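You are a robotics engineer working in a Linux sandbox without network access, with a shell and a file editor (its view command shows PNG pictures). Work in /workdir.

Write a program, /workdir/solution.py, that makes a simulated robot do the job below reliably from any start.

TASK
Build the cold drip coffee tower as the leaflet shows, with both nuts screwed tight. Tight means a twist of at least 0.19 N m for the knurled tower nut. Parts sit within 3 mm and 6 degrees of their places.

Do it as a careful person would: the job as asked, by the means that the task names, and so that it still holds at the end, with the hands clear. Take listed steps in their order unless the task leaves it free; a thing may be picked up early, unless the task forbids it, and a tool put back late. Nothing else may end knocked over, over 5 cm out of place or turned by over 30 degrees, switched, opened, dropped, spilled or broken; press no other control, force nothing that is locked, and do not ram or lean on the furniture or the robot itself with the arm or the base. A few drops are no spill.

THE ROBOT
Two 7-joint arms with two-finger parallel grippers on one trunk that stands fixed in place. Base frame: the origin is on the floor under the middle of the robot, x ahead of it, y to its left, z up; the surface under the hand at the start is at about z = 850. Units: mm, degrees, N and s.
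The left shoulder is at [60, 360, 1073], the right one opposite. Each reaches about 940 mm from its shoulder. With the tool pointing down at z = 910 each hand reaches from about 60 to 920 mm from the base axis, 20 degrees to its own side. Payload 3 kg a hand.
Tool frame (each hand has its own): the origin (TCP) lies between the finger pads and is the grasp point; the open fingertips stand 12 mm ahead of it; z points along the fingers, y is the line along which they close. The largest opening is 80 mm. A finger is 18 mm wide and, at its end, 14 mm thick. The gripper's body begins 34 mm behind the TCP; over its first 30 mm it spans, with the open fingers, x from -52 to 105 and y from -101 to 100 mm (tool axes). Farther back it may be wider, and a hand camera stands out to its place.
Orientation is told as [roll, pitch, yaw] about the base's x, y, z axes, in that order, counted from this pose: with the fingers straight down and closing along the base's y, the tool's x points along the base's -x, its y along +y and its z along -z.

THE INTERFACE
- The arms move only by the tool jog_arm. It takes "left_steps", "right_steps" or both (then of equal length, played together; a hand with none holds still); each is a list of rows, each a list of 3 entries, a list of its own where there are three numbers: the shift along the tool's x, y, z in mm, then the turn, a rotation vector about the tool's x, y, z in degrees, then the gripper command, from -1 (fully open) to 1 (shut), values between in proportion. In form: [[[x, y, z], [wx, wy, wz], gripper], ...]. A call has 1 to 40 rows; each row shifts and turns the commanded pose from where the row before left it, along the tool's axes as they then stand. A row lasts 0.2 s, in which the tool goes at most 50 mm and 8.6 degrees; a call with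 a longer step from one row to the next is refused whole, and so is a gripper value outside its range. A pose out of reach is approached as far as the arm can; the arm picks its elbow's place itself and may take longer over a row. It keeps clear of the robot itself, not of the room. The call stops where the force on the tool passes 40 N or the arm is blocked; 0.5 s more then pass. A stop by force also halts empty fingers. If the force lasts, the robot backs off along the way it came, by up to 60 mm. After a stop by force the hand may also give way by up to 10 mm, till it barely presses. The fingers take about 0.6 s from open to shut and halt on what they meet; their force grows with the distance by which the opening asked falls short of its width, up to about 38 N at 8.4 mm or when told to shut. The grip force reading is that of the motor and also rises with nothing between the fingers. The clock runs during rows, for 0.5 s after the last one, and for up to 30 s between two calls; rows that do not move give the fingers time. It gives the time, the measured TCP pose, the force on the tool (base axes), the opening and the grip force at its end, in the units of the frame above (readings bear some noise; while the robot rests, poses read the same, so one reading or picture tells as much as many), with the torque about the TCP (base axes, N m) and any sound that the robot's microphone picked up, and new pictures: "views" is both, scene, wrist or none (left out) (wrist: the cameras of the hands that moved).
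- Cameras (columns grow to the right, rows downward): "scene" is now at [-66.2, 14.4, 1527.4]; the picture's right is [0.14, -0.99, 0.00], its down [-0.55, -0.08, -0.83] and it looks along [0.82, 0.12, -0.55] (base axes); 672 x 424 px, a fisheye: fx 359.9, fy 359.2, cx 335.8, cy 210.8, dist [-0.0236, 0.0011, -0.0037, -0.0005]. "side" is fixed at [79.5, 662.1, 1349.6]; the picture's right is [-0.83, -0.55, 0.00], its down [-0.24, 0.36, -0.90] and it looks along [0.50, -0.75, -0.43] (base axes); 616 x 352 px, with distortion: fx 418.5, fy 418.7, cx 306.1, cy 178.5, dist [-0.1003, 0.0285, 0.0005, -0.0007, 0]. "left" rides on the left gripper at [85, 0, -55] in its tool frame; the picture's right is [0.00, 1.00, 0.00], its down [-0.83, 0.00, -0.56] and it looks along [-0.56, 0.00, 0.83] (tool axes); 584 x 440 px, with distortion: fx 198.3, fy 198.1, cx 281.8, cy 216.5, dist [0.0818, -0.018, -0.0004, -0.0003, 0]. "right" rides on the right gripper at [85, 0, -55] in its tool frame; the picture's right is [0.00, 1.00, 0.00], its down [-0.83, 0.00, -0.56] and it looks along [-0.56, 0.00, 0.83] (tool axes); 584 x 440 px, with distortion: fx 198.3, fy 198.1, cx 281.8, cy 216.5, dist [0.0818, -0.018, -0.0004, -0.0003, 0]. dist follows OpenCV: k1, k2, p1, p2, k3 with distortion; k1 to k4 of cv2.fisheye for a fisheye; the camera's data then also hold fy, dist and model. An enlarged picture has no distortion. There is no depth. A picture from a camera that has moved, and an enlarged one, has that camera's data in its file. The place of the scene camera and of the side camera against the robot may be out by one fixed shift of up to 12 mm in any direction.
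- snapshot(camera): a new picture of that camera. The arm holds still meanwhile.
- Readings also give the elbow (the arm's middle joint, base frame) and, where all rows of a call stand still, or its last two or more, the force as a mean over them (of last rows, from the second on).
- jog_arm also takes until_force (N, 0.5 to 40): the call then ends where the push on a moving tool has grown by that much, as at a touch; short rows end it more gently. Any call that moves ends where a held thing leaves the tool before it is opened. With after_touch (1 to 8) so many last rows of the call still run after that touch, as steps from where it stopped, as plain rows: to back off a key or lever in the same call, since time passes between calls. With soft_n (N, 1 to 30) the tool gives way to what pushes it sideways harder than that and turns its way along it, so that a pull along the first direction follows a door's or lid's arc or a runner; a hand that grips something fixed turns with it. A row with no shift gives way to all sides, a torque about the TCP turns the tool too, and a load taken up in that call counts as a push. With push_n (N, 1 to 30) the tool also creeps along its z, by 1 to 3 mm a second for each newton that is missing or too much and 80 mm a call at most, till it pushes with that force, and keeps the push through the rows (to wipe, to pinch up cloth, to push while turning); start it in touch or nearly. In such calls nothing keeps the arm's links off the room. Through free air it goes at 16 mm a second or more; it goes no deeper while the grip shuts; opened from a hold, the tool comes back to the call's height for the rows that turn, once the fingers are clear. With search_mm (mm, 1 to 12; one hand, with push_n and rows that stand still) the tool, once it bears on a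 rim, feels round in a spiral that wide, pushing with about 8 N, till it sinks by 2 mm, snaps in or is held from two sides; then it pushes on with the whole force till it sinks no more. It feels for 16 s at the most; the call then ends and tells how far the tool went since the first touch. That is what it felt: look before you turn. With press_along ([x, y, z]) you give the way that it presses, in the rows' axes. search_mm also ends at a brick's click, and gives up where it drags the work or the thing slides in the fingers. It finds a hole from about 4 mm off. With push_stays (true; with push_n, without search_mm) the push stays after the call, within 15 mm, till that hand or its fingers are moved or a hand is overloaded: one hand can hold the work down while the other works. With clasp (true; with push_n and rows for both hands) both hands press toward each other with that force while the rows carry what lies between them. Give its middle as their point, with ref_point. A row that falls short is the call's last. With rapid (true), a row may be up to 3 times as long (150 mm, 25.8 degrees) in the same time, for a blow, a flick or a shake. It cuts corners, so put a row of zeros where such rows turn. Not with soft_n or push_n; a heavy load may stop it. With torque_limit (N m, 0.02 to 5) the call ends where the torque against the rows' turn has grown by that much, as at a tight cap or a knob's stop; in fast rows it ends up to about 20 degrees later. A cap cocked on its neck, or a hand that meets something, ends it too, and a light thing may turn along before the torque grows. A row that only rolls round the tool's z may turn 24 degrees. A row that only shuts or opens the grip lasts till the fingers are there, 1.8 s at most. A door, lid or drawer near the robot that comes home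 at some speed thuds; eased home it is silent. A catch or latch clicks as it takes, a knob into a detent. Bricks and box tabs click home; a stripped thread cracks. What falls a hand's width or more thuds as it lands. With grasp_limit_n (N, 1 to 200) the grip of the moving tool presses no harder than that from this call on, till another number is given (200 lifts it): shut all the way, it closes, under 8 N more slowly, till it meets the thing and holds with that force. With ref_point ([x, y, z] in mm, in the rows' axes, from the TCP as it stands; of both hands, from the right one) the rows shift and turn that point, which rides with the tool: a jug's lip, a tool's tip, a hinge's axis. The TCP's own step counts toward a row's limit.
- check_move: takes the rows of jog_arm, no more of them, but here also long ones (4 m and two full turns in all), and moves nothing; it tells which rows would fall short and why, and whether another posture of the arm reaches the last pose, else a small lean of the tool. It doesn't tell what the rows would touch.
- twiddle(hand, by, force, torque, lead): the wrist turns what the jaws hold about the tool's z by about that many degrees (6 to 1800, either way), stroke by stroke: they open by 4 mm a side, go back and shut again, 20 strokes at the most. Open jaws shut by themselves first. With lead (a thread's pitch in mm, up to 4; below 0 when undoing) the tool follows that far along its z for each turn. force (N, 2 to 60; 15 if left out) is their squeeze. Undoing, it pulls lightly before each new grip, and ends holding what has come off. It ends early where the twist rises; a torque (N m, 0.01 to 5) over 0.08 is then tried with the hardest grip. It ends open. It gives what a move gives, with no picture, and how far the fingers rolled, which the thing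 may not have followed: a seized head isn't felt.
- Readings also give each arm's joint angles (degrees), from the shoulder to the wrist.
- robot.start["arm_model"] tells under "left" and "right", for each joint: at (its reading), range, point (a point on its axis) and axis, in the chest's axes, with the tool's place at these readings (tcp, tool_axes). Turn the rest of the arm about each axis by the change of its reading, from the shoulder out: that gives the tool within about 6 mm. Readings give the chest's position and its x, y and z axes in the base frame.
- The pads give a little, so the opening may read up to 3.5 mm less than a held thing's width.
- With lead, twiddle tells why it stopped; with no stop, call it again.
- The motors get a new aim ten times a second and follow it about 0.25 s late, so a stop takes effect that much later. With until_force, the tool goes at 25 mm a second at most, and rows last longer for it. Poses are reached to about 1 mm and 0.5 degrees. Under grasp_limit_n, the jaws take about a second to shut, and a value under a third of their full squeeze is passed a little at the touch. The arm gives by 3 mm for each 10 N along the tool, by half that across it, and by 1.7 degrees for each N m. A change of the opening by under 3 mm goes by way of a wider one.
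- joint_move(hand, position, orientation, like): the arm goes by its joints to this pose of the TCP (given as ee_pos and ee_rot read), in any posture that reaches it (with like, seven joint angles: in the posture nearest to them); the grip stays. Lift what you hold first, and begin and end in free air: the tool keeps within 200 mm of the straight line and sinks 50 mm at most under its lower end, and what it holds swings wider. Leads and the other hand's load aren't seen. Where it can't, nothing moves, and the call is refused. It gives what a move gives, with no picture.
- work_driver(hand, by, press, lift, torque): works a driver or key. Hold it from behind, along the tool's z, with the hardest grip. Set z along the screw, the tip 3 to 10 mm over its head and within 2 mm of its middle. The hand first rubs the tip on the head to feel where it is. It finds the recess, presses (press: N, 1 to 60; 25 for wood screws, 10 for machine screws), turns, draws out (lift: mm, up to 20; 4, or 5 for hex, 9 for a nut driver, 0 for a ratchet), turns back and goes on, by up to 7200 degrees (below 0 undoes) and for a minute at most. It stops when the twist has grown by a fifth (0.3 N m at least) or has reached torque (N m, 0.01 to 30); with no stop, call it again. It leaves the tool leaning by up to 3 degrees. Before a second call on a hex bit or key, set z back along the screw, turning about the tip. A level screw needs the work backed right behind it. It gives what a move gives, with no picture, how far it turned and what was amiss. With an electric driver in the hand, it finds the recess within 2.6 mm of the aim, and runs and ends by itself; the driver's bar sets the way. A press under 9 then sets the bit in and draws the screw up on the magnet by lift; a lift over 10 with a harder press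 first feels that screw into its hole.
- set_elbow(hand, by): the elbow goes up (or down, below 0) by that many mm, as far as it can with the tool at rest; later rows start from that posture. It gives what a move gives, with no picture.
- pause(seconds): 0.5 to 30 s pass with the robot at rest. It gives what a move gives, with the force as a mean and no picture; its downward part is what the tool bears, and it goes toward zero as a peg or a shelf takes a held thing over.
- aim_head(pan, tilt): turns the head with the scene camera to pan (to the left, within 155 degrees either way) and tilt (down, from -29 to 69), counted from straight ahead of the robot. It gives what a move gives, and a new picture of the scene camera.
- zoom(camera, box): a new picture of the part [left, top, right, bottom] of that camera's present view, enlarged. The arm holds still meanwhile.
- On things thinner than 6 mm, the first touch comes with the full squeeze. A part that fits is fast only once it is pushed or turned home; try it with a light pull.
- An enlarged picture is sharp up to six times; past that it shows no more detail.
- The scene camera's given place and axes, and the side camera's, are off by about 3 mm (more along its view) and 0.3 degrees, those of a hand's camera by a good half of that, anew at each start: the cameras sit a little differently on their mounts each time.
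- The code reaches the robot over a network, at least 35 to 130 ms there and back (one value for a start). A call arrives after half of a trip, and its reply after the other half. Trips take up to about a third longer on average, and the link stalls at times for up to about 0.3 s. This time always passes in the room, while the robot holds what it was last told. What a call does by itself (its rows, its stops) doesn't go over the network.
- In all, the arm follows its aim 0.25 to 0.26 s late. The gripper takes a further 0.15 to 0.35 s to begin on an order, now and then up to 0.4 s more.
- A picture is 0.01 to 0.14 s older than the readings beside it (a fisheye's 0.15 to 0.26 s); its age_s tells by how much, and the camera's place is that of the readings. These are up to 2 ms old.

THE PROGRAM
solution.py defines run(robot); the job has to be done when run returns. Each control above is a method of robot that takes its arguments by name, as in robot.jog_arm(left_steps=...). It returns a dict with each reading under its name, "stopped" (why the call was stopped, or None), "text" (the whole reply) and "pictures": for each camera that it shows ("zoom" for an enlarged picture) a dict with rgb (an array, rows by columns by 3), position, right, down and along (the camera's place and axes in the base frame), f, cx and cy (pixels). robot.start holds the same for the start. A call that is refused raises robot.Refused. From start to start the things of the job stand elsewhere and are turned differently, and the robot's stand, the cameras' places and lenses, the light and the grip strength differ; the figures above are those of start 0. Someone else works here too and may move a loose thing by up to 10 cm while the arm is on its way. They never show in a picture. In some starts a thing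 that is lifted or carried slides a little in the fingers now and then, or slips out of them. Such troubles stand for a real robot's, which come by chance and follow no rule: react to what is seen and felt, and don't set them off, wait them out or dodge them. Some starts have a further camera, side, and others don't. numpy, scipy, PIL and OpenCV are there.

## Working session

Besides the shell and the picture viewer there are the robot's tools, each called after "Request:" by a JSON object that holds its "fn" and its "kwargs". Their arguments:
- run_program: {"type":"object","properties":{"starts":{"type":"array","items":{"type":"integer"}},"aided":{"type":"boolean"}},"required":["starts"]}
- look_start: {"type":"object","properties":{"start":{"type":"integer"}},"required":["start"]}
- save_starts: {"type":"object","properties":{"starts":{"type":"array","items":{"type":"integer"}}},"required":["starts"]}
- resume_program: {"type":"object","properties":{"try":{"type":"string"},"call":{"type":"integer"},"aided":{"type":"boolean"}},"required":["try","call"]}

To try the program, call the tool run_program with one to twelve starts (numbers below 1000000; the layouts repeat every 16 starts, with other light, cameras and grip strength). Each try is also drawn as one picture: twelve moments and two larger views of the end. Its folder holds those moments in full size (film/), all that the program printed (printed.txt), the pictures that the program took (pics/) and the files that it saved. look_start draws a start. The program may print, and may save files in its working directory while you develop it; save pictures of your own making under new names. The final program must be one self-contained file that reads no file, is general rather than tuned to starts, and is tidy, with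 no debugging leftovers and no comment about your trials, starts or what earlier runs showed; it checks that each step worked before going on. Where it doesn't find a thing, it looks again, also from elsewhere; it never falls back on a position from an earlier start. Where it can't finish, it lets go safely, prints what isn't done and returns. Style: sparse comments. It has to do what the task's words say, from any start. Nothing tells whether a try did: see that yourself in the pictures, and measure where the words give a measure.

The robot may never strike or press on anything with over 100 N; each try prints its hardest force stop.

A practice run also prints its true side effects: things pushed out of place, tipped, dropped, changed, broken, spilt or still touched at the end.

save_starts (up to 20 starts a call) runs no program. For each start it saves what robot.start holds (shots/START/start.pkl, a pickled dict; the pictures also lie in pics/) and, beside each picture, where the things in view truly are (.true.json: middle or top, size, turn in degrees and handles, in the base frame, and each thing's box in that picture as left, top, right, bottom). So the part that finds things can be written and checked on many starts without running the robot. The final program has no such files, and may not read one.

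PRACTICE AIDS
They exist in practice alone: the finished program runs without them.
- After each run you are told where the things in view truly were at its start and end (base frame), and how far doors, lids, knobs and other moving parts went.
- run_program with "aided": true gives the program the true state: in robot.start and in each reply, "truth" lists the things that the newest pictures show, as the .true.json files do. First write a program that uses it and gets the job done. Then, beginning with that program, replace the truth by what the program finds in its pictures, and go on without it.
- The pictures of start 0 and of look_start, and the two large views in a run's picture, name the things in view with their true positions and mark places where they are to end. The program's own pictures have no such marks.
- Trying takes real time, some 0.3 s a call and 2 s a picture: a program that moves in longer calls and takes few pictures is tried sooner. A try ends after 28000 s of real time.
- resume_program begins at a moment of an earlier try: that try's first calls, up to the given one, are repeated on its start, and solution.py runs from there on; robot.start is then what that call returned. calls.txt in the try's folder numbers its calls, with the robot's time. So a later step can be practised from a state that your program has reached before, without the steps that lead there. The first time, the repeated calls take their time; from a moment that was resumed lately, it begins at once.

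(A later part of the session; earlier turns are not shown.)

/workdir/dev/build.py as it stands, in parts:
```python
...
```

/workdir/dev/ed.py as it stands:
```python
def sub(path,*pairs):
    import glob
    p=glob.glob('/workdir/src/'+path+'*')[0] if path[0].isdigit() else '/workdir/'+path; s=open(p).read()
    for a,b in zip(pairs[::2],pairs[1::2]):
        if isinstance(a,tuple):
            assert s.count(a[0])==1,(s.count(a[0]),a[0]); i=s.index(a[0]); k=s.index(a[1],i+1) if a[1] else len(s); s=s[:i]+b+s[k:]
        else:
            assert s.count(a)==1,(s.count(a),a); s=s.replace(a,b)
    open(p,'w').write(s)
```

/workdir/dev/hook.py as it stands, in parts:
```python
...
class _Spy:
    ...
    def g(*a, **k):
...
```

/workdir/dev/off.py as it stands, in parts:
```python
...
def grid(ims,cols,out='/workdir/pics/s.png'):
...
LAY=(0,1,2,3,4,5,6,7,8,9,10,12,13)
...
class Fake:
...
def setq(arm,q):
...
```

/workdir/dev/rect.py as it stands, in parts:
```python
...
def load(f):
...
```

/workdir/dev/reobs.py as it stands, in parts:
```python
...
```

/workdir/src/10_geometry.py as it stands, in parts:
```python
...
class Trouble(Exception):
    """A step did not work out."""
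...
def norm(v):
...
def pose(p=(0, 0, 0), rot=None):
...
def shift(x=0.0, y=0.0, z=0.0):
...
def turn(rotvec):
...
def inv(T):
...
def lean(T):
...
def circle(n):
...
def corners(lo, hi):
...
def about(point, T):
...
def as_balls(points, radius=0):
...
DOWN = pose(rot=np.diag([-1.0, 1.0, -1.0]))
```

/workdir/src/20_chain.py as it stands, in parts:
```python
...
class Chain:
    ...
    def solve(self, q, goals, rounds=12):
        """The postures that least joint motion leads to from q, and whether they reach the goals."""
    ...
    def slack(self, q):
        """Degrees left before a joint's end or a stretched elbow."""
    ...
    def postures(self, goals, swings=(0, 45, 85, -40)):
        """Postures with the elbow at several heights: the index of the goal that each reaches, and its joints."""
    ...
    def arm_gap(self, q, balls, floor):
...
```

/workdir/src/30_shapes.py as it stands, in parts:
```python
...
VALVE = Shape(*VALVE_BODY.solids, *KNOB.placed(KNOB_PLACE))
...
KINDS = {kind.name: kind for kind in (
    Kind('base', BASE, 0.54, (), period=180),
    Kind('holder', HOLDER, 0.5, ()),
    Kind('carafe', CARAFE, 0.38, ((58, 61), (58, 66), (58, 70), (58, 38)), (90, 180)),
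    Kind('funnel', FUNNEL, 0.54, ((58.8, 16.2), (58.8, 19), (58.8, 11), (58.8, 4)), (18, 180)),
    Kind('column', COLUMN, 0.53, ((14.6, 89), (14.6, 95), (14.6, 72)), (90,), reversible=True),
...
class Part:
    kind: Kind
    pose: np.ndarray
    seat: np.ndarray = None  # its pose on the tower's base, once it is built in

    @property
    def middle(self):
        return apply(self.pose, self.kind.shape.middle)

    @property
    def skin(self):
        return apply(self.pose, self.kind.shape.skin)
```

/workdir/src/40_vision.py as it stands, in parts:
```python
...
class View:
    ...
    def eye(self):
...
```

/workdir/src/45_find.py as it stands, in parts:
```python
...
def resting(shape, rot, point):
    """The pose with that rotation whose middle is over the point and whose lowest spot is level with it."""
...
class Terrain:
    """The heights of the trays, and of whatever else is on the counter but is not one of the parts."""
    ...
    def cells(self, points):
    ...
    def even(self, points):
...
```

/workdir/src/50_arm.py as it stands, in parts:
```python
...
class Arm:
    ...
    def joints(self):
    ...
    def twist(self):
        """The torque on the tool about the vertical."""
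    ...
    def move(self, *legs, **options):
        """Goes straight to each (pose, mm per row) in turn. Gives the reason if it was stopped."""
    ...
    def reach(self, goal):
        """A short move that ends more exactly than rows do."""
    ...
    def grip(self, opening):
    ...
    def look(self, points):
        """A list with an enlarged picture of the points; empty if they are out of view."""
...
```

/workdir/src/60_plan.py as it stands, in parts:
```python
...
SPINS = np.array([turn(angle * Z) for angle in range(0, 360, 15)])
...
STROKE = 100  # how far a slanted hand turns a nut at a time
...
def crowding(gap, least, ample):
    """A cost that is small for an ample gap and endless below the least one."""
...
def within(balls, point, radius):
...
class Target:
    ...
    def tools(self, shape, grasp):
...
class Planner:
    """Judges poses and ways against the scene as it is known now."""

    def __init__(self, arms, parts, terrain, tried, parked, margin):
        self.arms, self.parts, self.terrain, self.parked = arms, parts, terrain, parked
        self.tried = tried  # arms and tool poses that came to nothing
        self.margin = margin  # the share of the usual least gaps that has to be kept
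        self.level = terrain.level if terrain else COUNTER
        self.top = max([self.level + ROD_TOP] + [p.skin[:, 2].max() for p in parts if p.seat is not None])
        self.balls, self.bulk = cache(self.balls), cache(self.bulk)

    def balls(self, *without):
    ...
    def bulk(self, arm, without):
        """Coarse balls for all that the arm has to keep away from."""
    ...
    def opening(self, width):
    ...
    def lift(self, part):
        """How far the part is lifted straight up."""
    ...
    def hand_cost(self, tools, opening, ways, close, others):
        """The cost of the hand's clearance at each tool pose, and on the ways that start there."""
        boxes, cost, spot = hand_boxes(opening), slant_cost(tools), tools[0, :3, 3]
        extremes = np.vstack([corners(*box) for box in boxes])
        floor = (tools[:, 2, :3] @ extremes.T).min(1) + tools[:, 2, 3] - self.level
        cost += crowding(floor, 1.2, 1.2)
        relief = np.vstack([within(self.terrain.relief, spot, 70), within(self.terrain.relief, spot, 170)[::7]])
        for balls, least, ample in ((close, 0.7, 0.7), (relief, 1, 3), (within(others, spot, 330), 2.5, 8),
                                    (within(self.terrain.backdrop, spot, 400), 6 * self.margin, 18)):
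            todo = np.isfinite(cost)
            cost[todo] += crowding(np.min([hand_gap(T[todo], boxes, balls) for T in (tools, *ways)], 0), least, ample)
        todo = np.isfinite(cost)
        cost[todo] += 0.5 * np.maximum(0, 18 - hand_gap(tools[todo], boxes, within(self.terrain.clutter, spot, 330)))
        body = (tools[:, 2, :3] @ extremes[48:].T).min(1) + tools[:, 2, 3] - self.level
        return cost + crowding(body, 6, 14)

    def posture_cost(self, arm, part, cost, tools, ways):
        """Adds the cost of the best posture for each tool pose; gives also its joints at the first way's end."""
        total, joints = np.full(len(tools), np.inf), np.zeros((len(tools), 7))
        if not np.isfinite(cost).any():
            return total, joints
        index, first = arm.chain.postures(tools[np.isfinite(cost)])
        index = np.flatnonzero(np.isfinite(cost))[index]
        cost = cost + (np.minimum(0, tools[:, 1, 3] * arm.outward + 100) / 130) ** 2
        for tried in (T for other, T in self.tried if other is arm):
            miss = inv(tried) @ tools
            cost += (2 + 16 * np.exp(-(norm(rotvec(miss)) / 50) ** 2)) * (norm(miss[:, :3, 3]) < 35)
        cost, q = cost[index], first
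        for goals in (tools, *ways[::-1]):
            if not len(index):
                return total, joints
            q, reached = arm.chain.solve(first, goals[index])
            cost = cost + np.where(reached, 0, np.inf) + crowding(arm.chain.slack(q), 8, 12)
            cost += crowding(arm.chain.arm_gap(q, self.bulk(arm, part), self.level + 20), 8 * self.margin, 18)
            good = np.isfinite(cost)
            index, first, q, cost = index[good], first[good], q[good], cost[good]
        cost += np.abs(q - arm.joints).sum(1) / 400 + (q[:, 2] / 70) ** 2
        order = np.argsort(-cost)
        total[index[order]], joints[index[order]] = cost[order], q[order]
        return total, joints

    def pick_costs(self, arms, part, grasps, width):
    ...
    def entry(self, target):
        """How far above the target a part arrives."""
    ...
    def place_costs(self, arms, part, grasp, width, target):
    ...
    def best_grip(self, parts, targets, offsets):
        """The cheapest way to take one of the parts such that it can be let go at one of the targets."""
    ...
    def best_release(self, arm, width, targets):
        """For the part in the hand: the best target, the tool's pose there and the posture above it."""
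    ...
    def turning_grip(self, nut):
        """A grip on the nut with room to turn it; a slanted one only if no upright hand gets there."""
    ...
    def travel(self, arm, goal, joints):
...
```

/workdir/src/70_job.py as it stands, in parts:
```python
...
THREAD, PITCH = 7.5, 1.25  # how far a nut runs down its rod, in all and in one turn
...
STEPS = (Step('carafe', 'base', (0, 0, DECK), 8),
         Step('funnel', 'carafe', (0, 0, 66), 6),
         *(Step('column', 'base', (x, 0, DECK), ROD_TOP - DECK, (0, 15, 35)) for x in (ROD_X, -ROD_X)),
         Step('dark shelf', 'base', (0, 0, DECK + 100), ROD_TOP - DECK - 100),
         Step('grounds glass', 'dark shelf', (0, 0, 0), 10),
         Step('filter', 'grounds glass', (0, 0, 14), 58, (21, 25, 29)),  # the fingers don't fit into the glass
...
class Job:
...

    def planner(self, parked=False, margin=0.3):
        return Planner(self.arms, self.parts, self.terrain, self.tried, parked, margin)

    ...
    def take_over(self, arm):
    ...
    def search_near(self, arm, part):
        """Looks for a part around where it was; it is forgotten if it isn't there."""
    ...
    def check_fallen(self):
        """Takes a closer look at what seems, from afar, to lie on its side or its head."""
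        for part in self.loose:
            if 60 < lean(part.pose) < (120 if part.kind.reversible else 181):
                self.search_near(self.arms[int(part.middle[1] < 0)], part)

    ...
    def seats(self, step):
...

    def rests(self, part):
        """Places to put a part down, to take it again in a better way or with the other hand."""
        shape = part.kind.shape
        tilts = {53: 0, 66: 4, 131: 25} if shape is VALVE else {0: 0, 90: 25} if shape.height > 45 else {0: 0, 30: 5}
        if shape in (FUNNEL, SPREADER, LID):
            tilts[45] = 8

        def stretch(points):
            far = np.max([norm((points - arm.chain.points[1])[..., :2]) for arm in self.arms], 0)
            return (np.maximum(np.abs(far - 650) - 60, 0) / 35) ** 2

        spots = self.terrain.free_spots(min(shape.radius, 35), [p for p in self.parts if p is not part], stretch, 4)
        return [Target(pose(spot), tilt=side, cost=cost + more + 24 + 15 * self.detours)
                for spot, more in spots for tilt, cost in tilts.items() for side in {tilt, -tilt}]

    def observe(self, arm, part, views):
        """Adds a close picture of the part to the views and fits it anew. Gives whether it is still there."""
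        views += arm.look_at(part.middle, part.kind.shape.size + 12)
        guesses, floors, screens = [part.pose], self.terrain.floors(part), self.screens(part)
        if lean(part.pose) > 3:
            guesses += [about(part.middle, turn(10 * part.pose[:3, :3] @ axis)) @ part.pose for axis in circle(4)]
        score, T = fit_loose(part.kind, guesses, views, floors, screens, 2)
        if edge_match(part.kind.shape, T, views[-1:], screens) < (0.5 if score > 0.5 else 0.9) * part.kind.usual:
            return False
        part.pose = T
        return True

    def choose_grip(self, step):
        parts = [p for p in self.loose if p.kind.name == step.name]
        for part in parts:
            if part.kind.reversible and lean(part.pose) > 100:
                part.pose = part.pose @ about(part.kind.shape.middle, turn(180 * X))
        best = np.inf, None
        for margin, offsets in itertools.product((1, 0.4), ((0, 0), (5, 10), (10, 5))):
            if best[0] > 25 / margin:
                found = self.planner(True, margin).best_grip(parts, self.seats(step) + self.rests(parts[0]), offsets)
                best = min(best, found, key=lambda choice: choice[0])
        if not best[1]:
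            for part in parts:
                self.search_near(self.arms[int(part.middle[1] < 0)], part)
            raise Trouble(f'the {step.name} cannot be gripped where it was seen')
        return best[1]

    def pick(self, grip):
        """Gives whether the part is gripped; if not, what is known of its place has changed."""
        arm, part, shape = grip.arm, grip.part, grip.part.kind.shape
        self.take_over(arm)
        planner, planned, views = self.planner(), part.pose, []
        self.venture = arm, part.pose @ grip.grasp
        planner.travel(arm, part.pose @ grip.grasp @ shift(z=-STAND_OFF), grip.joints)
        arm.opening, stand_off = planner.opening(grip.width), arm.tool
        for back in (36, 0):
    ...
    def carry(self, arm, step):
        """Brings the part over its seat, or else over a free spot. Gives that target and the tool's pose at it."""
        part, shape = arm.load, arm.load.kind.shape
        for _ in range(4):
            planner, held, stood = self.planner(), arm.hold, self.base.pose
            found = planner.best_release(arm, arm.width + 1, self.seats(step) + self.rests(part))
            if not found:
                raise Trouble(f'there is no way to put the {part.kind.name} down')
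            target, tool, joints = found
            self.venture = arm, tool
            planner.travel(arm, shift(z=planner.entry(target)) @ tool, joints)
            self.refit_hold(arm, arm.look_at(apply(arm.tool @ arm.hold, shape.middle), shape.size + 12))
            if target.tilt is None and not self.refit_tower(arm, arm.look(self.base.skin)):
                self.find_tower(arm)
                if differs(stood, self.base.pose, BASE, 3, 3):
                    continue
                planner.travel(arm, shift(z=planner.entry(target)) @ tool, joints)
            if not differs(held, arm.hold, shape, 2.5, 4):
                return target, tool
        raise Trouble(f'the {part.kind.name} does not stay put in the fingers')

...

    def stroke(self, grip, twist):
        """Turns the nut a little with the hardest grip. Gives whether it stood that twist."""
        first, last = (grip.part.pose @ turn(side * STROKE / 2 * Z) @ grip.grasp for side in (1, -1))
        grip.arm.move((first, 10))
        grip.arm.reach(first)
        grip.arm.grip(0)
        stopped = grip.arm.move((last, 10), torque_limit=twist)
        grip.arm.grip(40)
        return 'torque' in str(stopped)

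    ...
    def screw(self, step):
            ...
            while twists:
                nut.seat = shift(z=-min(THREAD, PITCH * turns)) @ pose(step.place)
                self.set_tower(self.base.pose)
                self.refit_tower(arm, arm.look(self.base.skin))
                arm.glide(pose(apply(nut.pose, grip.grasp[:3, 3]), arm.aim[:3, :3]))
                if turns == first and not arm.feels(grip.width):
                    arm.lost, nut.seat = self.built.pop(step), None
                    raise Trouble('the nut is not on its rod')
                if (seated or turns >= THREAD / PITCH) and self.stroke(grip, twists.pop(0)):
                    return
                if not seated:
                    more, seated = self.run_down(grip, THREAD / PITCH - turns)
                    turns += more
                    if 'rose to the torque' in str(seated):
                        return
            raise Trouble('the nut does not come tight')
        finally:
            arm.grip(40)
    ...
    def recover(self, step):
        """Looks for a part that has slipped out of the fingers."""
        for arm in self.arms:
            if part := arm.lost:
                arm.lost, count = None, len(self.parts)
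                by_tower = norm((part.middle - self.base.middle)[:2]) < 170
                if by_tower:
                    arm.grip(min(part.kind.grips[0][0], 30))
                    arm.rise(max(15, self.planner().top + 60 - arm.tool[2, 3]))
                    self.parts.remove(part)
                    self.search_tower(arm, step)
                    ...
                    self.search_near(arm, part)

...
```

```bash
cd /workdir; cat > /tmp/e.py <<'E'
exec(open('/workdir/dev/ed.py').read())
sub('70', ("    def stroke(self, grip, twist):", "        grip.arm.grip(40)\n        return 'torque'"), '''    def stroke(self, grip, twist, sweep=STROKE):
        """Turns the nut a little with the hardest grip. Gives whether it stood that twist."""
        first, last = (grip.part.pose @ turn(side * sweep / 2 * Z) @ grip.grasp for side in (1, -1))
        grip.arm.move((first, 10))
        grip.arm.reach(first)
        grip.arm.grip(0)
        stopped = grip.arm.move((last, 10), torque_limit=twist - min(0, grip.arm.twist + 0.02))
''', "                if (seated or turns >= THREAD / PITCH) and self.stroke(grip, twists.pop(0)):\n",
"""                sweep = STROKE - 15 * (len(twists) % 4)  # so that the pads meet the knurl differently each time
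                if (seated or turns >= THREAD / PITCH) and self.stroke(grip, twists.pop(0), sweep):
""")
E
python3 /tmp/e.py
python3 dev/reobs.py 023_start15 filter | head -5
cat > dev/t12.py <<'E'
# planner on random layouts: t12.py first last
exec(open('/workdir/dev/off.py').read())
cv2.setNumThreads(1)
N=[0]
def swing(a,T,q): setq(a,q); N[0]+=1
Arm.swing=swing; Job.search_near=lambda *a:None
def jog(a,T): setq(a,a.chain.solve(a.joints[None],T[None],30)[0][0])
C=[0]; _bg=Planner.best_grip
def bg(*a): r=_bg(*a); C[0]=min(C[0],r[0]); return r
Planner.best_grip=bg
def layout(seed):
    rg=np.random.default_rng(seed); s=LAY[seed%13]
    r=Fake(); r.start=pickle.load(open(f'/workdir/shots/{s}/start.pkl','rb')); J=Job(r)
    P,B,G=pickle.load(open(f'/workdir/data/w{s}.pkl','rb')); J.terrain=Terrain.__new__(Terrain); vars(J.terrain).update(G); L=J.terrain.level
    fixed=[Part(KINDS[n],T) for n,T in P if n in('column','dark shelf','pale shelf')]; ref=next(p for p in fixed if p.kind.name=='dark shelf').middle
    def gap(p,others): return cKDTree(np.vstack([o.skin for o in others])[:,:2]).query(p.skin[:,:2])[0].min()
    while True:
        J.base=Part(KINDS['base'],shift(ref[0]+rg.uniform(-140,75),ref[1]-rg.uniform(180,280),L)@turn(rg.uniform(0,360)*Z),np.eye(4))
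        if gap(J.base,fixed)>45 and 470<J.base.pose[0,3]<720: break
    J.parts=[J.base]+fixed; bd=J.terrain.backdrop; bd=bd[bd[:,2]<L+40]
    for n in ('carafe','funnel','grounds glass','filter','spreader','tank','lid','valve','nut','nut','bung'):
        while True:
            T=shift(ref[0]+rg.uniform(-200,225),rg.uniform(ref[1]-630,ref[1]+(200 if n in('nut','bung') else -90)),L)
            if n=='valve': T=shift(ref[0]+rg.uniform(-200,20),ref[1]-rg.uniform(300,580),L)
            T[2,3]+=min(J.terrain.heights[tuple(J.terrain.cells(T[None,:3,3])[0])],8); new=[]
            if n=='valve':
                tilt=rg.choice([0,0,0,53,53,131]); T=T@turn(rg.uniform(0,360)*Z)
                if tilt: T=resting(VALVE,turn(rg.uniform(0,360)*Z)@turn(tilt*Y)@turn(rg.uniform(150,390)*Z),T[:3,3])
                else: new=[Part(KINDS['holder'],T)]; T=shift(z=.5)@T
            p=Part(KINDS[n],T)
            if gap(p,J.parts)>25 and norm(bd[:,:2]-T[:2,3]).min()>17+25+p.kind.shape.radius and T[0,3]>300 and T[1,3]>-440 and not J.terrain.other[tuple(J.terrain.cells(p.skin).T)].any(): break
        J.parts+=[p]+new
    for a in J.arms: setq(a,a.home_joints)
    return J
def play(J,stop=None):
    o=[]; B=J.base.pose
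    for st in STEPS:
      if st.name==stop: return st
      for k in range(4):
        J.detours=k
        try:
            C[0]=np.inf; g=J.choose_grip(st); a=g.arm; p=g.part; J.take_over(a); pl=J.planner(); N[0]=0
            T=p.pose@g.grasp; pl.travel(a,T@shift(z=-80),g.joints); jog(a,T); jog(a,shift(z=pl.lift(p))@T)
            a.load,a.hold=p,inv(g.grasp); a.readings[a.side+'_width']=g.width; pl=J.planner()
            tg,tool,q=pl.best_release(a,g.width,J.seats(st)+J.rests(p))
            pl.travel(a,shift(z=pl.entry(tg))@tool,q); p.pose=tool@a.hold; a.load=None
            if C[0]>14 or tg.tilt is not None: o.append(f"{st.name[:3]}:{a.side[0]}{180-lean(T):.0f}/{180-lean(tool):.0f}c{C[0]:.0f}"+(f'REST{tg.tilt}' if tg.tilt is not None else ''))
            if tg.tilt is None and st.name=='nut':
                p.pose=tg.pose; g=J.planner(True).turning_grip(p)
                if lean(g.grasp)<179: o.append(f'(turn{180-lean(g.grasp):.0f})')
            if tg.tilt is None: p.seat=inv(B)@p.pose; break
        except Trouble as e:
            p=next(p for p in J.loose if p.kind.name==st.name); o.append(f'{st.name[:3]}:FAIL({str(e)[-18:]} {p.middle[:2].round()})'); p.pose=J.seats(st)[0].pose; p.seat=inv(B)@p.pose
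            for a in J.arms: a.load=None; setq(a,a.home_joints)
            break
      else: p.pose=J.seats(st)[0].pose; p.seat=inv(B)@p.pose; o.append('LOOP')
    return o
if len(sys.argv)>1 and sys.argv[0].endswith('t12.py'):
  for seed in eval(sys.argv[1]):
    t0=time.time(); J=layout(seed); o=play(J); print(seed,f'{time.time()-t0:.0f}s',J.base.pose[:2,3].round(),*o,flush=True)
E
export OMP_NUM_THREADS=1 OPENBLAS_NUM_THREADS=1; (timeout 550 python3 dev/t12.py "range(0,30)" > /tmp/a 2>&1 & timeout 550 python3 dev/t12.py "range(30,60)" > /tmp/b 2>&1; wait); cat /tmp/a /tmp/b
```

```text
023_start15 99 filter 1 True 1.01 [0.3 0.1 0.1] lean 0->0 0.3s
023_start15 100 filter 2 False 0.38 [0. 0. 0.] lean 0->0 0.4s
023_start15 106 filter 1 True 0.47 [-0.8  0.4 -0.5] lean 0->0 0.2s
023_start15 112 filter 1 True 0.47 [-0.6  0.4 -0.8] lean 0->0 0.2s
023_start15 118 filter 1 True 0.46 [-0.4  0.2 -0.8] lean 0->0 0.2s
0 28s [612. -42.] fil:l30/30c22
1 30s [535. -60.] val:FAIL( for the right arm [ 379. -265.])
2 40s [545. -25.] fun:r45/45c19 col:r75/75c15 dar:l19/10c45REST-30
3 39s [549. -54.] dar:l20/20c47REST0 nut:l0/0c15 val:r39/15c14
4 29s [629.  34.] col:r60/60c19
5 31s [ 543. -145.] nut:r30/30c23 val:r41/15c15
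6 28s [636.  -2.]
7 34s [610.  -5.] dar:l4/5c33REST0
8 28s [595. -14.] col:l75/75c18 val:r41/24c35REST66
9 47s [692. -37.] car:l20/20c33REST0 col:r75/75c18 dar:l20/10c43REST30 (turn20) val:r37/29c41REST66
10 25s [557.  34.] fun:r15/15c34REST0 fun:r45/45c18
11 27s [503.  -4.] bun:FAIL( where it was seen [450. 340.])
12 27s [513.  35.] bun:l30/30c23
13 35s [ 661. -101.] fun:FAIL( where it was seen [ 817. -134.])
14 35s [604.  -1.] car:r75/75c17 val:r40/29c37REST66 val:FAIL(y for the left arm [ 501. -185.])
15 34s [674. -47.] fil:FAIL( where it was seen [ 824. -115.])
16 26s [647. -58.]
30 26s [477.  42.]
31 31s [ 471. -132.] car:r45/45c17
32 30s [555. -25.]
33 24s [571.  28.]
34 33s [526.  -2.] dar:l20/20c35REST0
35 29s [598. -11.]
36 22s [564.  45.] val:l41/24c37REST66
37 26s [626. -20.]
38 28s [552. -11.]
39 40s [583. -69.] car:r75/75c17 dar:l19/20c37REST0 val:r49/24c45REST66
40 28s [582. -35.]
41 44s [703. -50.] car:l25/25c28REST0 nut:FAIL( where it was seen [ 839. -148.]) val:r40/29c37REST66
42 34s [691. -59.] val:r40/29c42REST-66
43 24s [607.  26.]
44 28s [ 502. -160.]
45 42s [644. -21.] fun:r50/50c57REST0
46 34s [609.  -9.] car:r85/85c23 val:r41/24c35REST66
```

```bash
cd /workdir; cat > dev/why2.py <<'E'
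exec(open('/workdir/dev/t12.py').read())
def upto(J,name):
    B=J.base.pose
    for st in STEPS:
        if st.name==name: return st
        p=next(p for p in J.loose if p.kind.name==st.name); p.pose=J.seats(st)[0].pose; p.seat=inv(B)@p.pose
def plan_pic(J,mark=None):
    im=np.full((400,500,3),255,'B'); P=lambda p:(int(250-p[1]*.5),int(400-(p[0]-280)*.5))
    for b in J.terrain.relief: cv2.circle(im,P(b),1,(220,235,255),-1)
    for b in J.terrain.backdrop:
        h=b[2]-J.terrain.level
        if h<20 or 215<h<240: cv2.circle(im,P(b),8,(0,150,0) if h<20 else (180,220,180))
    for b in J.terrain.clutter: cv2.circle(im,P(b),1,(255,150,0),-1)
    for p in J.parts:
        for b in p.skin: im[P(b)[::-1]]=(255,0,0) if p is mark else 0
    return im
if sys.argv[0].endswith('why2.py'):
  ims=[]
  for a in sys.argv[1:]:
    seed,name=a.split(':'); j=layout(int(seed)); st=upto(j,name)
    part=max((p for p in j.loose if p.kind.name==name),key=lambda p:p.middle[0]); pl=j.planner(True,.4); print(a,part.pose[:3,3]); ims.append(plan_pic(j,part))
    for (width,height) in part.kind.grips[:3]:
      o=[]
      for pitch in range(-75,76,15):
        grasp=shift(z=height)@turn(pitch*Y)@DOWN@shift(z=-3); tools=part.pose@SPINS@grasp
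        ways=[tools@shift(z=-b) for b in (15,40,80)]+[shift(z=50)@tools]
        hc=pl.hand_cost(tools,pl.opening(width),ways,as_balls(part.skin),pl.balls(part))
        pc=pl.pick_costs(j.arms,part,SPINS@grasp,width); plc=pl.place_costs(j.arms,part,grasp,width,j.seats(st)[0])
        o.append(f"{pitch}:h{np.isfinite(hc).sum()}p{sum(np.isfinite(c[0]).sum() for c in pc)}s{sum(np.isfinite(c[0]).sum() for c in plc)}")
      print(height,*o)
  grid(ims,2)
E
python3 dev/why2.py 11:bung 13:funnel 15:filter 41:nut
```

```text
11:bung [450.35 339.91 850.  ]
11 -75:h0p0s0 -60:h0p0s0 -45:h0p0s0 -30:h0p0s0 -15:h0p0s0 0:h0p0s45 15:h0p0s0 30:h0p0s0 45:h0p0s0 60:h0p0s0 75:h0p0s0
13.5 -75:h0p0s5 -60:h0p0s6 -45:h0p0s35 -30:h0p0s43 -15:h0p0s45 0:h0p0s45 15:h0p0s46 30:h0p0s48 45:h0p0s33 60:h0p0s9 75:h0p0s8
16 -75:h0p0s5 -60:h0p0s12 -45:h0p0s35 -30:h0p0s43 -15:h0p0s45 0:h0p0s45 15:h0p0s46 30:h0p0s48 45:h0p0s33 60:h0p0s9 75:h0p0s8
13:funnel [ 816.94 -133.98  850.  ]
16.2 -75:h0p0s0 -60:h0p0s0 -45:h0p0s2 -30:h1p0s0 -15:h5p0s0 0:h9p0s7 15:h13p0s0 30:h1p0s0 45:h1p0s2 60:h0p0s1 75:h0p0s1
19 -75:h0p0s0 -60:h0p0s0 -45:h0p0s2 -30:h1p0s0 -15:h6p0s0 0:h10p0s7 15:h14p0s0 30:h1p0s0 45:h1p0s2 60:h0p0s1 75:h0p0s1
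11 -75:h0p0s0 -60:h0p0s0 -45:h0p0s2 -30:h0p0s0 -15:h0p0s0 0:h9p0s7 15:h0p0s0 30:h0p0s0 45:h0p0s2 60:h0p0s1 75:h0p0s1
15:filter [ 823.77 -115.44  850.  ]
48 -75:h0p0s0 -60:h0p0s0 -45:h0p0s0 -30:h2p0s0 -15:h4p0s0 0:h10p0s17 15:h7p0s0 30:h2p0s0 45:h0p0s0 60:h0p0s0 75:h0p0s0
44 -75:h0p0s0 -60:h0p0s0 -45:h0p0s0 -30:h2p0s0 -15:h3p0s0 0:h10p0s0 15:h5p0s0 30:h2p0s0 45:h0p0s0 60:h0p0s0 75:h0p0s0
41:nut [ 839.12 -147.85  850.  ]
13 -75:h0p0s14 -60:h0p0s26 -45:h0p0s26 -30:h0p0s27 -15:h0p0s33 0:h1p0s46 15:h1p0s31 30:h0p0s28 45:h0p0s28 60:h0p0s25 75:h0p0s23
16 -75:h0p0s15 -60:h0p0s26 -45:h0p0s26 -30:h0p0s27 -15:h0p0s32 0:h1p0s46 15:h0p0s30 30:h0p0s28 45:h0p0s28 60:h0p0s25 75:h0p0s24
19 -75:h0p0s15 -60:h0p0s26 -45:h0p0s26 -30:h0p0s28 -15:h0p0s32 0:h1p0s46 15:h1p0s30 30:h0p0s28 45:h0p0s28 60:h0p0s28 75:h0p0s24
```

View /workdir/pics/s.png

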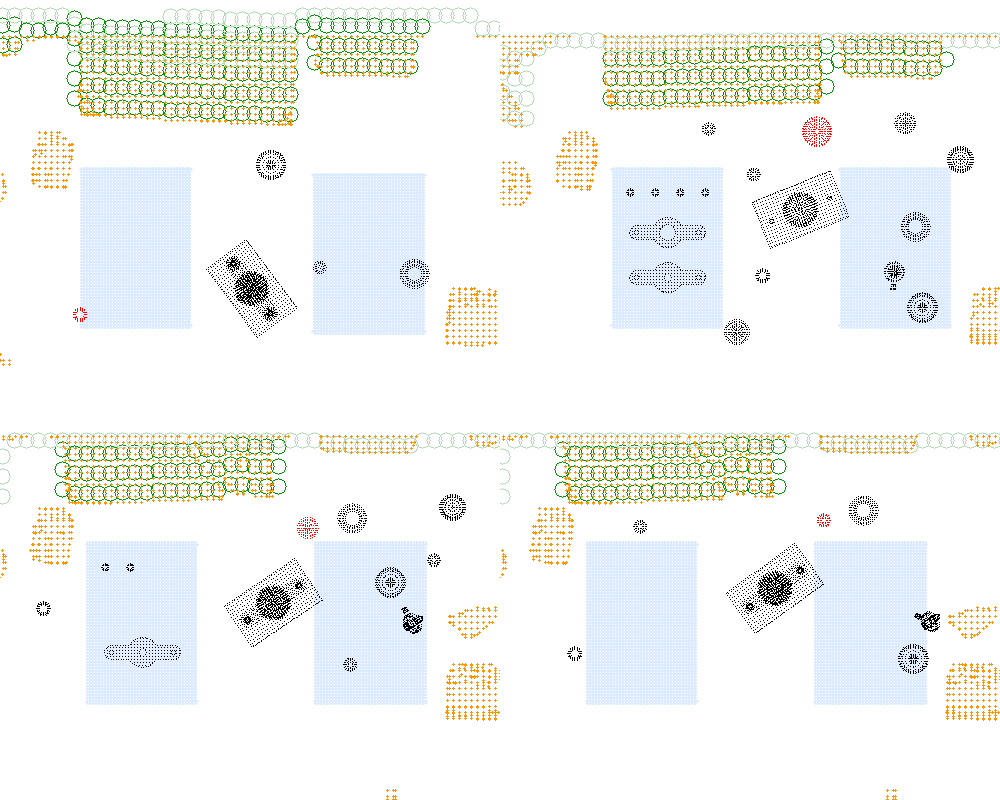

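```bash
cd /workdir; cat > /tmp/x.py <<'E'
exec(open('/workdir/dev/why2.py').read())
for seed,name in((13,'funnel'),(15,'filter'),(41,'nut')):
    j=layout(seed); st=upto(j,name); part=max((p for p in j.loose if p.kind.name==name),key=lambda p:p.middle[0]); width,height=part.kind.grips[0]
    for clear in(0,1):
      if clear: j.parts=[p for p in j.parts if p is part or p.seat is not None]
      pl=j.planner(True,.4); res=[]
      for pitch in range(-85,86,5):
        S=np.array([turn(a*Z) for a in range(0,360,5)]); tools=part.pose@S@shift(z=height)@turn(pitch*Y)@DOWN@shift(z=-3)
        ways=[tools@shift(z=-b) for b in (15,40,80)]+[shift(z=50)@tools]
        ok=np.flatnonzero(np.isfinite(pl.hand_cost(tools,pl.opening(width),ways,as_balls(part.skin),pl.balls(part))))
        for a in j.arms if len(ok) else []:
            i,q=a.chain.postures(tools[ok],(-70,-40,0,25,45,65,85,110))
            if not len(i): continue
            T=tools[ok][i]; g=[a.chain.arm_gap(q,pl.bulk(a,part),870)]
            for G in (T@shift(z=-80),shift(z=125)@T):
                q2,r=a.chain.solve(q,G); g.append(np.where(r&(a.chain.slack(q2)>8),a.chain.arm_gap(q2,pl.bulk(a,part),870),-99))
            g=np.array(g).T; k=g.min(1).argmax(); res.append((g[k].min().round(),a.side,pitch,ok[i[k]]*5,g[k].round(),q[k].round()))
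      print(seed,name,'cleared' if clear else '')
      for r in sorted(res,key=lambda r:-r[0])[:3]: print('  ',*r)
E
python3 /tmp/x.py
```

```text
13 funnel 
   1.0 right 45 260 [ 1. 46. 40.] [-1. 55. 16. 74. 43. 46. 78.]
   -13.0 right -30 65 [-13.  27.  11.] [-30.  76.  66.  77. -53.  44. -34.]
   -17.0 right 0 330 [-17.   5.  42.] [ 32.  65. -31.  51.  30.  70.  37.]
13 funnel cleared
   1.0 right 45 260 [ 1. 46. 40.] [-1. 55. 16. 74. 43. 46. 78.]
   -13.0 right -30 65 [-13.  27.  11.] [-30.  76.  66.  77. -53.  44. -34.]
   -17.0 right 0 330 [-17.   5.  42.] [ 32.  65. -31.  51.  30.  70.  37.]
15 filter 
   -20.0 right 15 165 [-20.  12.  39.] [ -12.   66.   54.   65.  -65.   64. -120.]
   -36.0 right 10 160 [-36.   8.  46.] [  -9.   68.   55.   58.  -61.   70. -120.]
   -46.0 right -10 320 [-46.   6.  48.] [ -5.  69.  53.  53. -61.  74.  79.]
15 filter cleared
   99.0 right 55 265 [99. 99. 99.] [ 25.  59. -28.  66.  86.  74.  66.]
   99.0 right 60 260 [99. 99. 99.] [ 25.  57. -26.  71.  92.  71.  63.]
   91.0 right 65 255 [91. 99. 99.] [15. 53. -9. 76. 89. 61. 59.]
41 nut 
   -12.0 right 10 160 [-12.  -4.  22.] [ -10.   72.   53.   56.  -62.   67. -123.]
   -31.0 right -10 315 [-31. -19.  18.] [ -5.  73.  52.  49. -61.  73.  80.]
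   -99.0 right -5 310 [-60. -24. -99.] [ 34.  74. -46.  41.  41.  73.  56.]
41 nut cleared
   17.0 right -20 75 [17. 50. 56.] [-19.  77.  63.  59. -49.  60. -48.]
   -0.0 right -10 0 [-0.  9. 27.] [-12.  72.  55.  59. -61.  64.  37.]
   -0.0 right 10 180 [-0.  9. 27.] [ -12.   72.   55.   59.  -61.   64. -143.]
```

```bash
cd /workdir; cat > /tmp/e.py <<'E'
exec(open('/workdir/dev/ed.py').read())
sub('60', "parked, margin):", "parked, daring):",
 "        self.margin = margin  # the share of the usual least gaps that has to be kept\n", "        self.daring = daring  # how much is given up of the allowance round the arm and the backdrop\n",
 "(within(self.terrain.backdrop, spot, 400), 6 * self.margin, 18)", "(within(self.terrain.backdrop, spot, 400) - (0, 0, 0, self.daring), 6, 18)",
 "crowding(arm.chain.arm_gap(q, self.bulk(arm, part), self.level + 20), 8 * self.margin, 18)", "crowding(arm.chain.arm_gap(q, self.bulk(arm, part), self.level + 20) + self.daring, 8, 18)")
sub('70', ("    def planner(self, parked=False, margin", "    @property"), """    def planner(self, parked=False, daring=0, without=()):
        return Planner(self.arms, [p for p in self.parts if p not in without], self.terrain, self.tried, parked, daring)

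    def arm_near(self, part):
        return self.arms[int(part.middle[1] < 0)]

""",
 ("    def choose_grip(self, step):", "    def pick("), '''    def find_grip(self, parts, targets, darings, without=()):
        """The best grip; the worse it is, the longer the search goes on."""
        best = np.inf, None
        for daring, offsets in itertools.product(darings, ((0, 0), (5, 10), (10, 5))):
            if best[0] > 25 + 7 * daring:
                found = self.planner(True, daring, without).best_grip(parts, targets, offsets)
                best = min(best, found, key=lambda choice: choice[0])
        return best[1]

    def choose_grip(self, step):
        """A grip on the step's part, or else on a part that has to make way for the hand."""
        for part in self.loose:
            if part.kind.reversible and lean(part.pose) > 100:
                part.pose = part.pose @ about(part.kind.shape.middle, turn(180 * X))
        parts = [p for p in self.loose if p.kind.name == step.name]
        targets = self.targets(step, parts[0])
        if grip := self.find_grip(parts, targets, (0, 5)):
            return grip
        others = sorted(set(self.loose) - set(parts), key=lambda p: norm(p.middle - parts[0].middle) - p.kind.shape.height)
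        for count, other in enumerate(others[:4], 1):
            if (self.find_grip(parts, targets, (5,), others[:count])
                    and (grip := self.find_grip([other], self.targets(step, other), (0, 5)))):
                return grip
        if grip := self.find_grip(parts, targets, (10, 14)):
            return grip
        for part in parts:
            self.search_near(self.arm_near(part), part)
        raise Trouble(f'the {step.name} cannot be gripped where it was seen')

''',
 "self.search_near(self.arms[int(part.middle[1] < 0)], part)", "self.search_near(self.arm_near(part), part)",
 "    def rests(self, part):\n", "    def rests(self, part, shunned=()):\n",
 """            return (np.maximum(np.abs(far - 650) - 60, 0) / 35) ** 2
""", """            near = sum(np.maximum(300 - norm(points - other.middle), 0) for other in shunned)
            return (np.maximum(np.abs(far - 650) - 60, 0) / 35) ** 2 + near / 8
""",
 "    def observe(self", '''    def targets(self, step, part):
        if part.kind.name == step.name:
            return self.seats(step) + self.rests(part)
        return self.rests(part, [p for p in self.loose if p.kind.name == step.name])

    def observe(self''',
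 "            found = planner.best_release(arm, arm.width + 1, self.seats(step) + self.rests(part))", "            found = planner.best_release(arm, arm.width + 1, self.targets(step, part))",
 "planner, held, stood = self.planner(), arm.hold", "planner, held, stood = self.planner(daring=5), arm.hold",
 "by_tower = norm((part.middle - self.base.middle)[:2]) < 170", "by_tower = norm((part.middle - self.base.middle)[:2]) < 170 and part.kind.name == step.name")
sub('dev/t12.py', ("def play(", "if len(sys.argv)>1"), '''def play(J):
    o=[]; B=J.base.pose
    for st in STEPS:
      J.detours=0; J.tried=[]
      for k in range(8):
        try:
            a=next((a for a in J.arms if a.load),None)
            if not a:
                C[0]=np.inf; ven=None; g=J.choose_grip(st); a=g.arm; p=g.part; J.take_over(a); pl=J.planner(); N[0]=0
                T=p.pose@g.grasp; ven=a,T; pl.travel(a,T@shift(z=-80),g.joints); jog(a,T); jog(a,shift(z=pl.lift(p))@T)
                a.load,a.hold=p,inv(g.grasp); a.readings[a.side+'_width']=g.width
            pl=J.planner(daring=5); f=pl.best_release(a,g.width,J.targets(st,p)); ven=None
            if not f: raise Trouble('no release')
            tg,tool,q=f; ven=a,tool
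            pl.travel(a,shift(z=pl.entry(tg))@tool,q); p.pose=tool@a.hold; a.load=None
            if C[0]>22 or tg.tilt is not None: o.append(f"{p.kind.name[:3]}:{a.side[0]}{180-lean(T):.0f}/{180-lean(tool):.0f}c{C[0]:.0f}"+(f'REST{tg.tilt}' if tg.tilt is not None else ''))
            if tg.tilt is None and st.name=='nut':
                p.pose=tg.pose; ven=None; g=J.planner(True).turning_grip(p)
                if lean(g.grasp)<179: o.append(f'(turn{180-lean(g.grasp):.0f})')
            if tg.tilt is None: p.seat=inv(B)@p.pose; break
            J.detours+=1
        except Trouble as e:
            o.append(f'{st.name[:3]}:({str(e)[-18:]})')
            if ven: J.tried.append(ven)
            else: k=9; break
      else: k=9
      if k==9:
            p=next(p for p in J.loose if p.kind.name==st.name); o.append(f'FAIL{p.middle[:2].round()}'); p.pose=J.seats(st)[0].pose; p.seat=inv(B)@p.pose
            for a in J.arms: a.load=None; setq(a,a.home_joints)
    return o
''', "and not J.terrain.other[tuple(J.terrain.cells(p.skin).T)].any()", "and J.terrain.even(p.skin)")
sub('dev/why2.py','planner(True,.4)','planner(True,5)')
E
python3 /tmp/e.py; export OMP_NUM_THREADS=1 OPENBLAS_NUM_THREADS=1; (timeout 550 python3 dev/t12.py "(1,13,14,15,41)" > /tmp/a 2>&1 &  python3 dev/why2.py "7:dark shelf" "34:dark shelf" "3:dark shelf"; wait); cat /tmp/a
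```

```text
7:dark shelf [615.43 264.55 867.12]
7 -75:h0p0s0 -60:h0p0s0 -45:h0p0s0 -30:h1p2s0 -15:h2p2s0 0:h2p2s15 15:h2p2s0 30:h1p2s0 45:h0p0s0 60:h0p0s2 75:h0p0s2
11 -75:h0p0s0 -60:h0p0s0 -45:h0p0s0 -30:h1p2s0 -15:h2p2s0 0:h2p2s15 15:h2p2s0 30:h1p2s0 45:h2p0s0 60:h0p0s2 75:h0p0s2
13 -75:h0p0s0 -60:h0p0s0 -45:h0p0s0 -30:h1p2s0 -15:h3p2s0 0:h2p2s15 15:h3p2s0 30:h2p2s0 45:h2p0s0 60:h0p0s2 75:h0p0s2
34:dark shelf [664.69 264.89 867.17]
7 -75:h0p0s0 -60:h0p0s0 -45:h0p0s0 -30:h1p1s0 -15:h2p1s0 0:h2p2s15 15:h2p2s0 30:h1p1s0 45:h0p0s0 60:h0p0s3 75:h0p0s2
11 -75:h0p0s0 -60:h0p0s0 -45:h0p0s0 -30:h1p1s0 -15:h2p1s0 0:h2p2s15 15:h2p2s0 30:h1p1s0 45:h0p0s0 60:h0p0s3 75:h0p0s2
13 -75:h0p0s0 -60:h0p0s0 -45:h0p0s0 -30:h1p1s0 -15:h2p1s0 0:h2p2s15 15:h2p2s0 30:h2p1s0 45:h1p0s0 60:h0p0s3 75:h0p0s2
3:dark shelf [664.9  165.27 866.73]
7 -75:h0p0s2 -60:h0p0s2 -45:h0p0s0 -30:h2p2s0 -15:h6p7s0 0:h6p5s16 15:h6p7s0 30:h2p2s0 45:h0p0s0 60:h0p0s3 75:h0p0s3
11 -75:h0p0s2 -60:h0p0s2 -45:h0p0s0 -30:h2p2s0 -15:h6p7s0 0:h6p5s16 15:h6p7s0 30:h2p2s0 45:h0p0s0 60:h0p0s3 75:h0p0s3
13 -75:h0p0s2 -60:h0p0s2 -45:h0p0s0 -30:h3p2s0 -15:h6p7s0 0:h6p5s16 15:h6p7s0 30:h3p3s0 45:h2p0s0 60:h0p0s3 75:h0p0s3
1 28s [535. -60.] val:r43/24c46REST66
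13 29s [ 661. -101.] val:r43/24c36REST66
14 24s [604.  -1.] val:r36/29c37REST66
15 25s [674. -47.]
41 39s [703. -50.] car:l25/25c28REST0
```

```bash
cd /workdir; python3 - <<'E'
exec(open('/workdir/dev/ed.py').read())
sub('dev/t12.py',"and J.terrain.even(p.skin)","and (J.terrain.even(p.skin) if seed>=100 else not J.terrain.other[tuple(J.terrain.cells(p.skin).T)].any())")
E
export OMP_NUM_THREADS=1 OPENBLAS_NUM_THREADS=1; (timeout 550 python3 dev/t12.py "(1,13,14,15,41)" > /tmp/a 2>&1 &  timeout 500 python3 dev/t10.py 2,3,7,8,10 > /tmp/b 2>&1; wait); cat /tmp/a /tmp/b
```

```text
1 32s [535. -60.] val:( for the right arm)
13 47s [ 661. -101.] fun:r45/45c35
14 35s [604.  -1.] val:r40/29c37REST66 val:(y for the left arm)
15 38s [674. -47.] tan:r20/20c8REST0
41 51s [703. -50.] car:l25/25c28REST0 tan:r15/15c8REST0 val:r40/29c36REST66
2 41s car:r65/75 fun:r0/0 col:l60/60 col:l60/60 dar:l1/0REST0 dar:r0/0 gro:r15/15 fil:r0/0f21 spr:r8/15 col:l15/15 col:l30/30 pal:l15/15 nut:l0/0 (l0) nut:r15/15#6 (r20) val:r21/15 bun:l11/15 tan:l30/30 lid:r30/30
3 34s car:l45/45 fun:r20/20REST0#6 fun:r0/0 col:r60/60 col:l60/60 dar:l1/0 gro:r0/0 fil:r0/0f21 spr:r8/15 col:l0/0 col:l15/15 pal:l0/0 nut:l0/0 (l0) nut:l15/15 (r0) val:r27/0 bun:l0/0 tan:r15/15 lid:r0/0
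7 29s car:r45/45 fun:r0/0 col:l60/60 col:r60/60#8 dar:l1/0 gro:l0/0 fil:l0/0f21 spr:l0/0 col:l0/0 col:l15/15 pal:l1/0 nut:l15/15 (l0) nut:l18/45#7 (r0) val:r1/0 bun:l15/15 tan:r0/0 lid:r45/45
8 36s car:r45/45 fun:r0/0 col:l60/60 col:l75/75#7 dar:l1/0 gro:r45/45 fil:l15/15f25 spr:r0/0 col:l15/15 col:l15/15 pal:l1/0 nut:l0/0 (l0) nut:l9/15 (l0) val:l42/24REST66 val:r37/30 bun:l0/0 tan:r0/0 lid:r0/0
10 32s car:l45/45#7 fun:r45/45#6 col:l60/60 col:l75/75#7 dar:l1/0 gro:r45/45 fil:r0/0f21 spr:r0/0 col:l15/15 col:l15/15 pal:l1/0 nut:l0/0 (l0) nut:l15/15 (l0) val:l39/15 bun:l0/0 tan:r15/15 lid:r15/15
```

```bash
cd /workdir; python3 dev/sheet.py pics/s.png 4 400 $(for s in 0 1 2 3 4 5 6 7 8 9 10 11 12 13 14 15; do echo shots/$s/pics/000_scene.png; done); grep -n "> fit_in" runs/023_start2/log.txt | head -2;  grep -n "> search_all\|> fit_in" runs/023_start2/log.txt | grep -A1 bung | tail -2
```

```text
86:  73   75.2  > fit_in E6 ('step', 0, 'carafe')
148: 105  156.6  > fit_in E20 ('step', 1, 'funnel')
1268: 762 1244.8  > fit_in E236 ('step', 14, 'bung')
1337: 797 1288.1  > search_all E252 
```

View /workdir/pics/s.png

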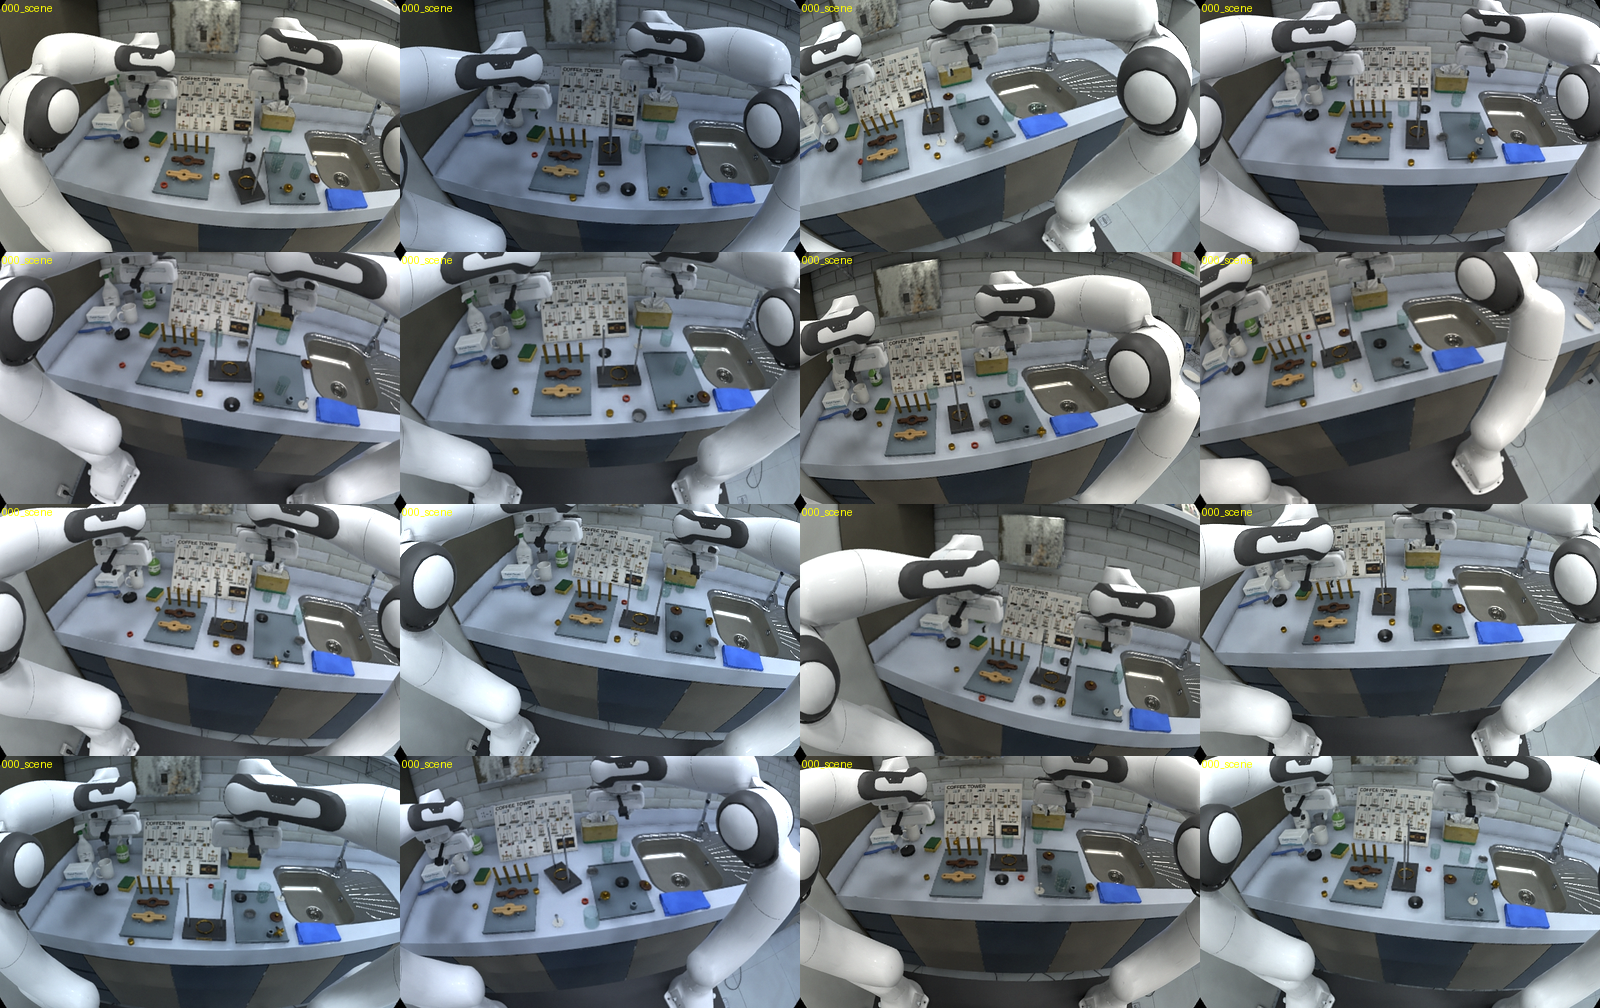

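```bash
cd /workdir; cat > /tmp/x.py <<'E'
a=j.arms[1]; j.take_over(a)
for x,y,z,pitch,yaw in ((440,-400,1250,0,-20),(480,-600,1230,0,0),(440,-780,1230,0,15),(620,-560,1230,0,0),(560,-400,1120,-25,-50),(520,-640,1090,-15,0)):
    g=shift(x,y,z)@turn(yaw*Z)@turn(pitch*Y)@DOWN
    j.planner().travel(a,g,a.chain.postures(g[None],(0,))[1][0])
    a.look(corners((480,-880,850),(1050,-350,900))); a.look(corners((760,-850,850),(1080,-550,1180))); a.look(corners((620,-760,700),(860,-500,760)))
E
python3 dev/build.py dev 023_start2 6 /tmp/x.py
```

```text
resume at call 73 fit_in [('step', 0, 'carafe')]
```

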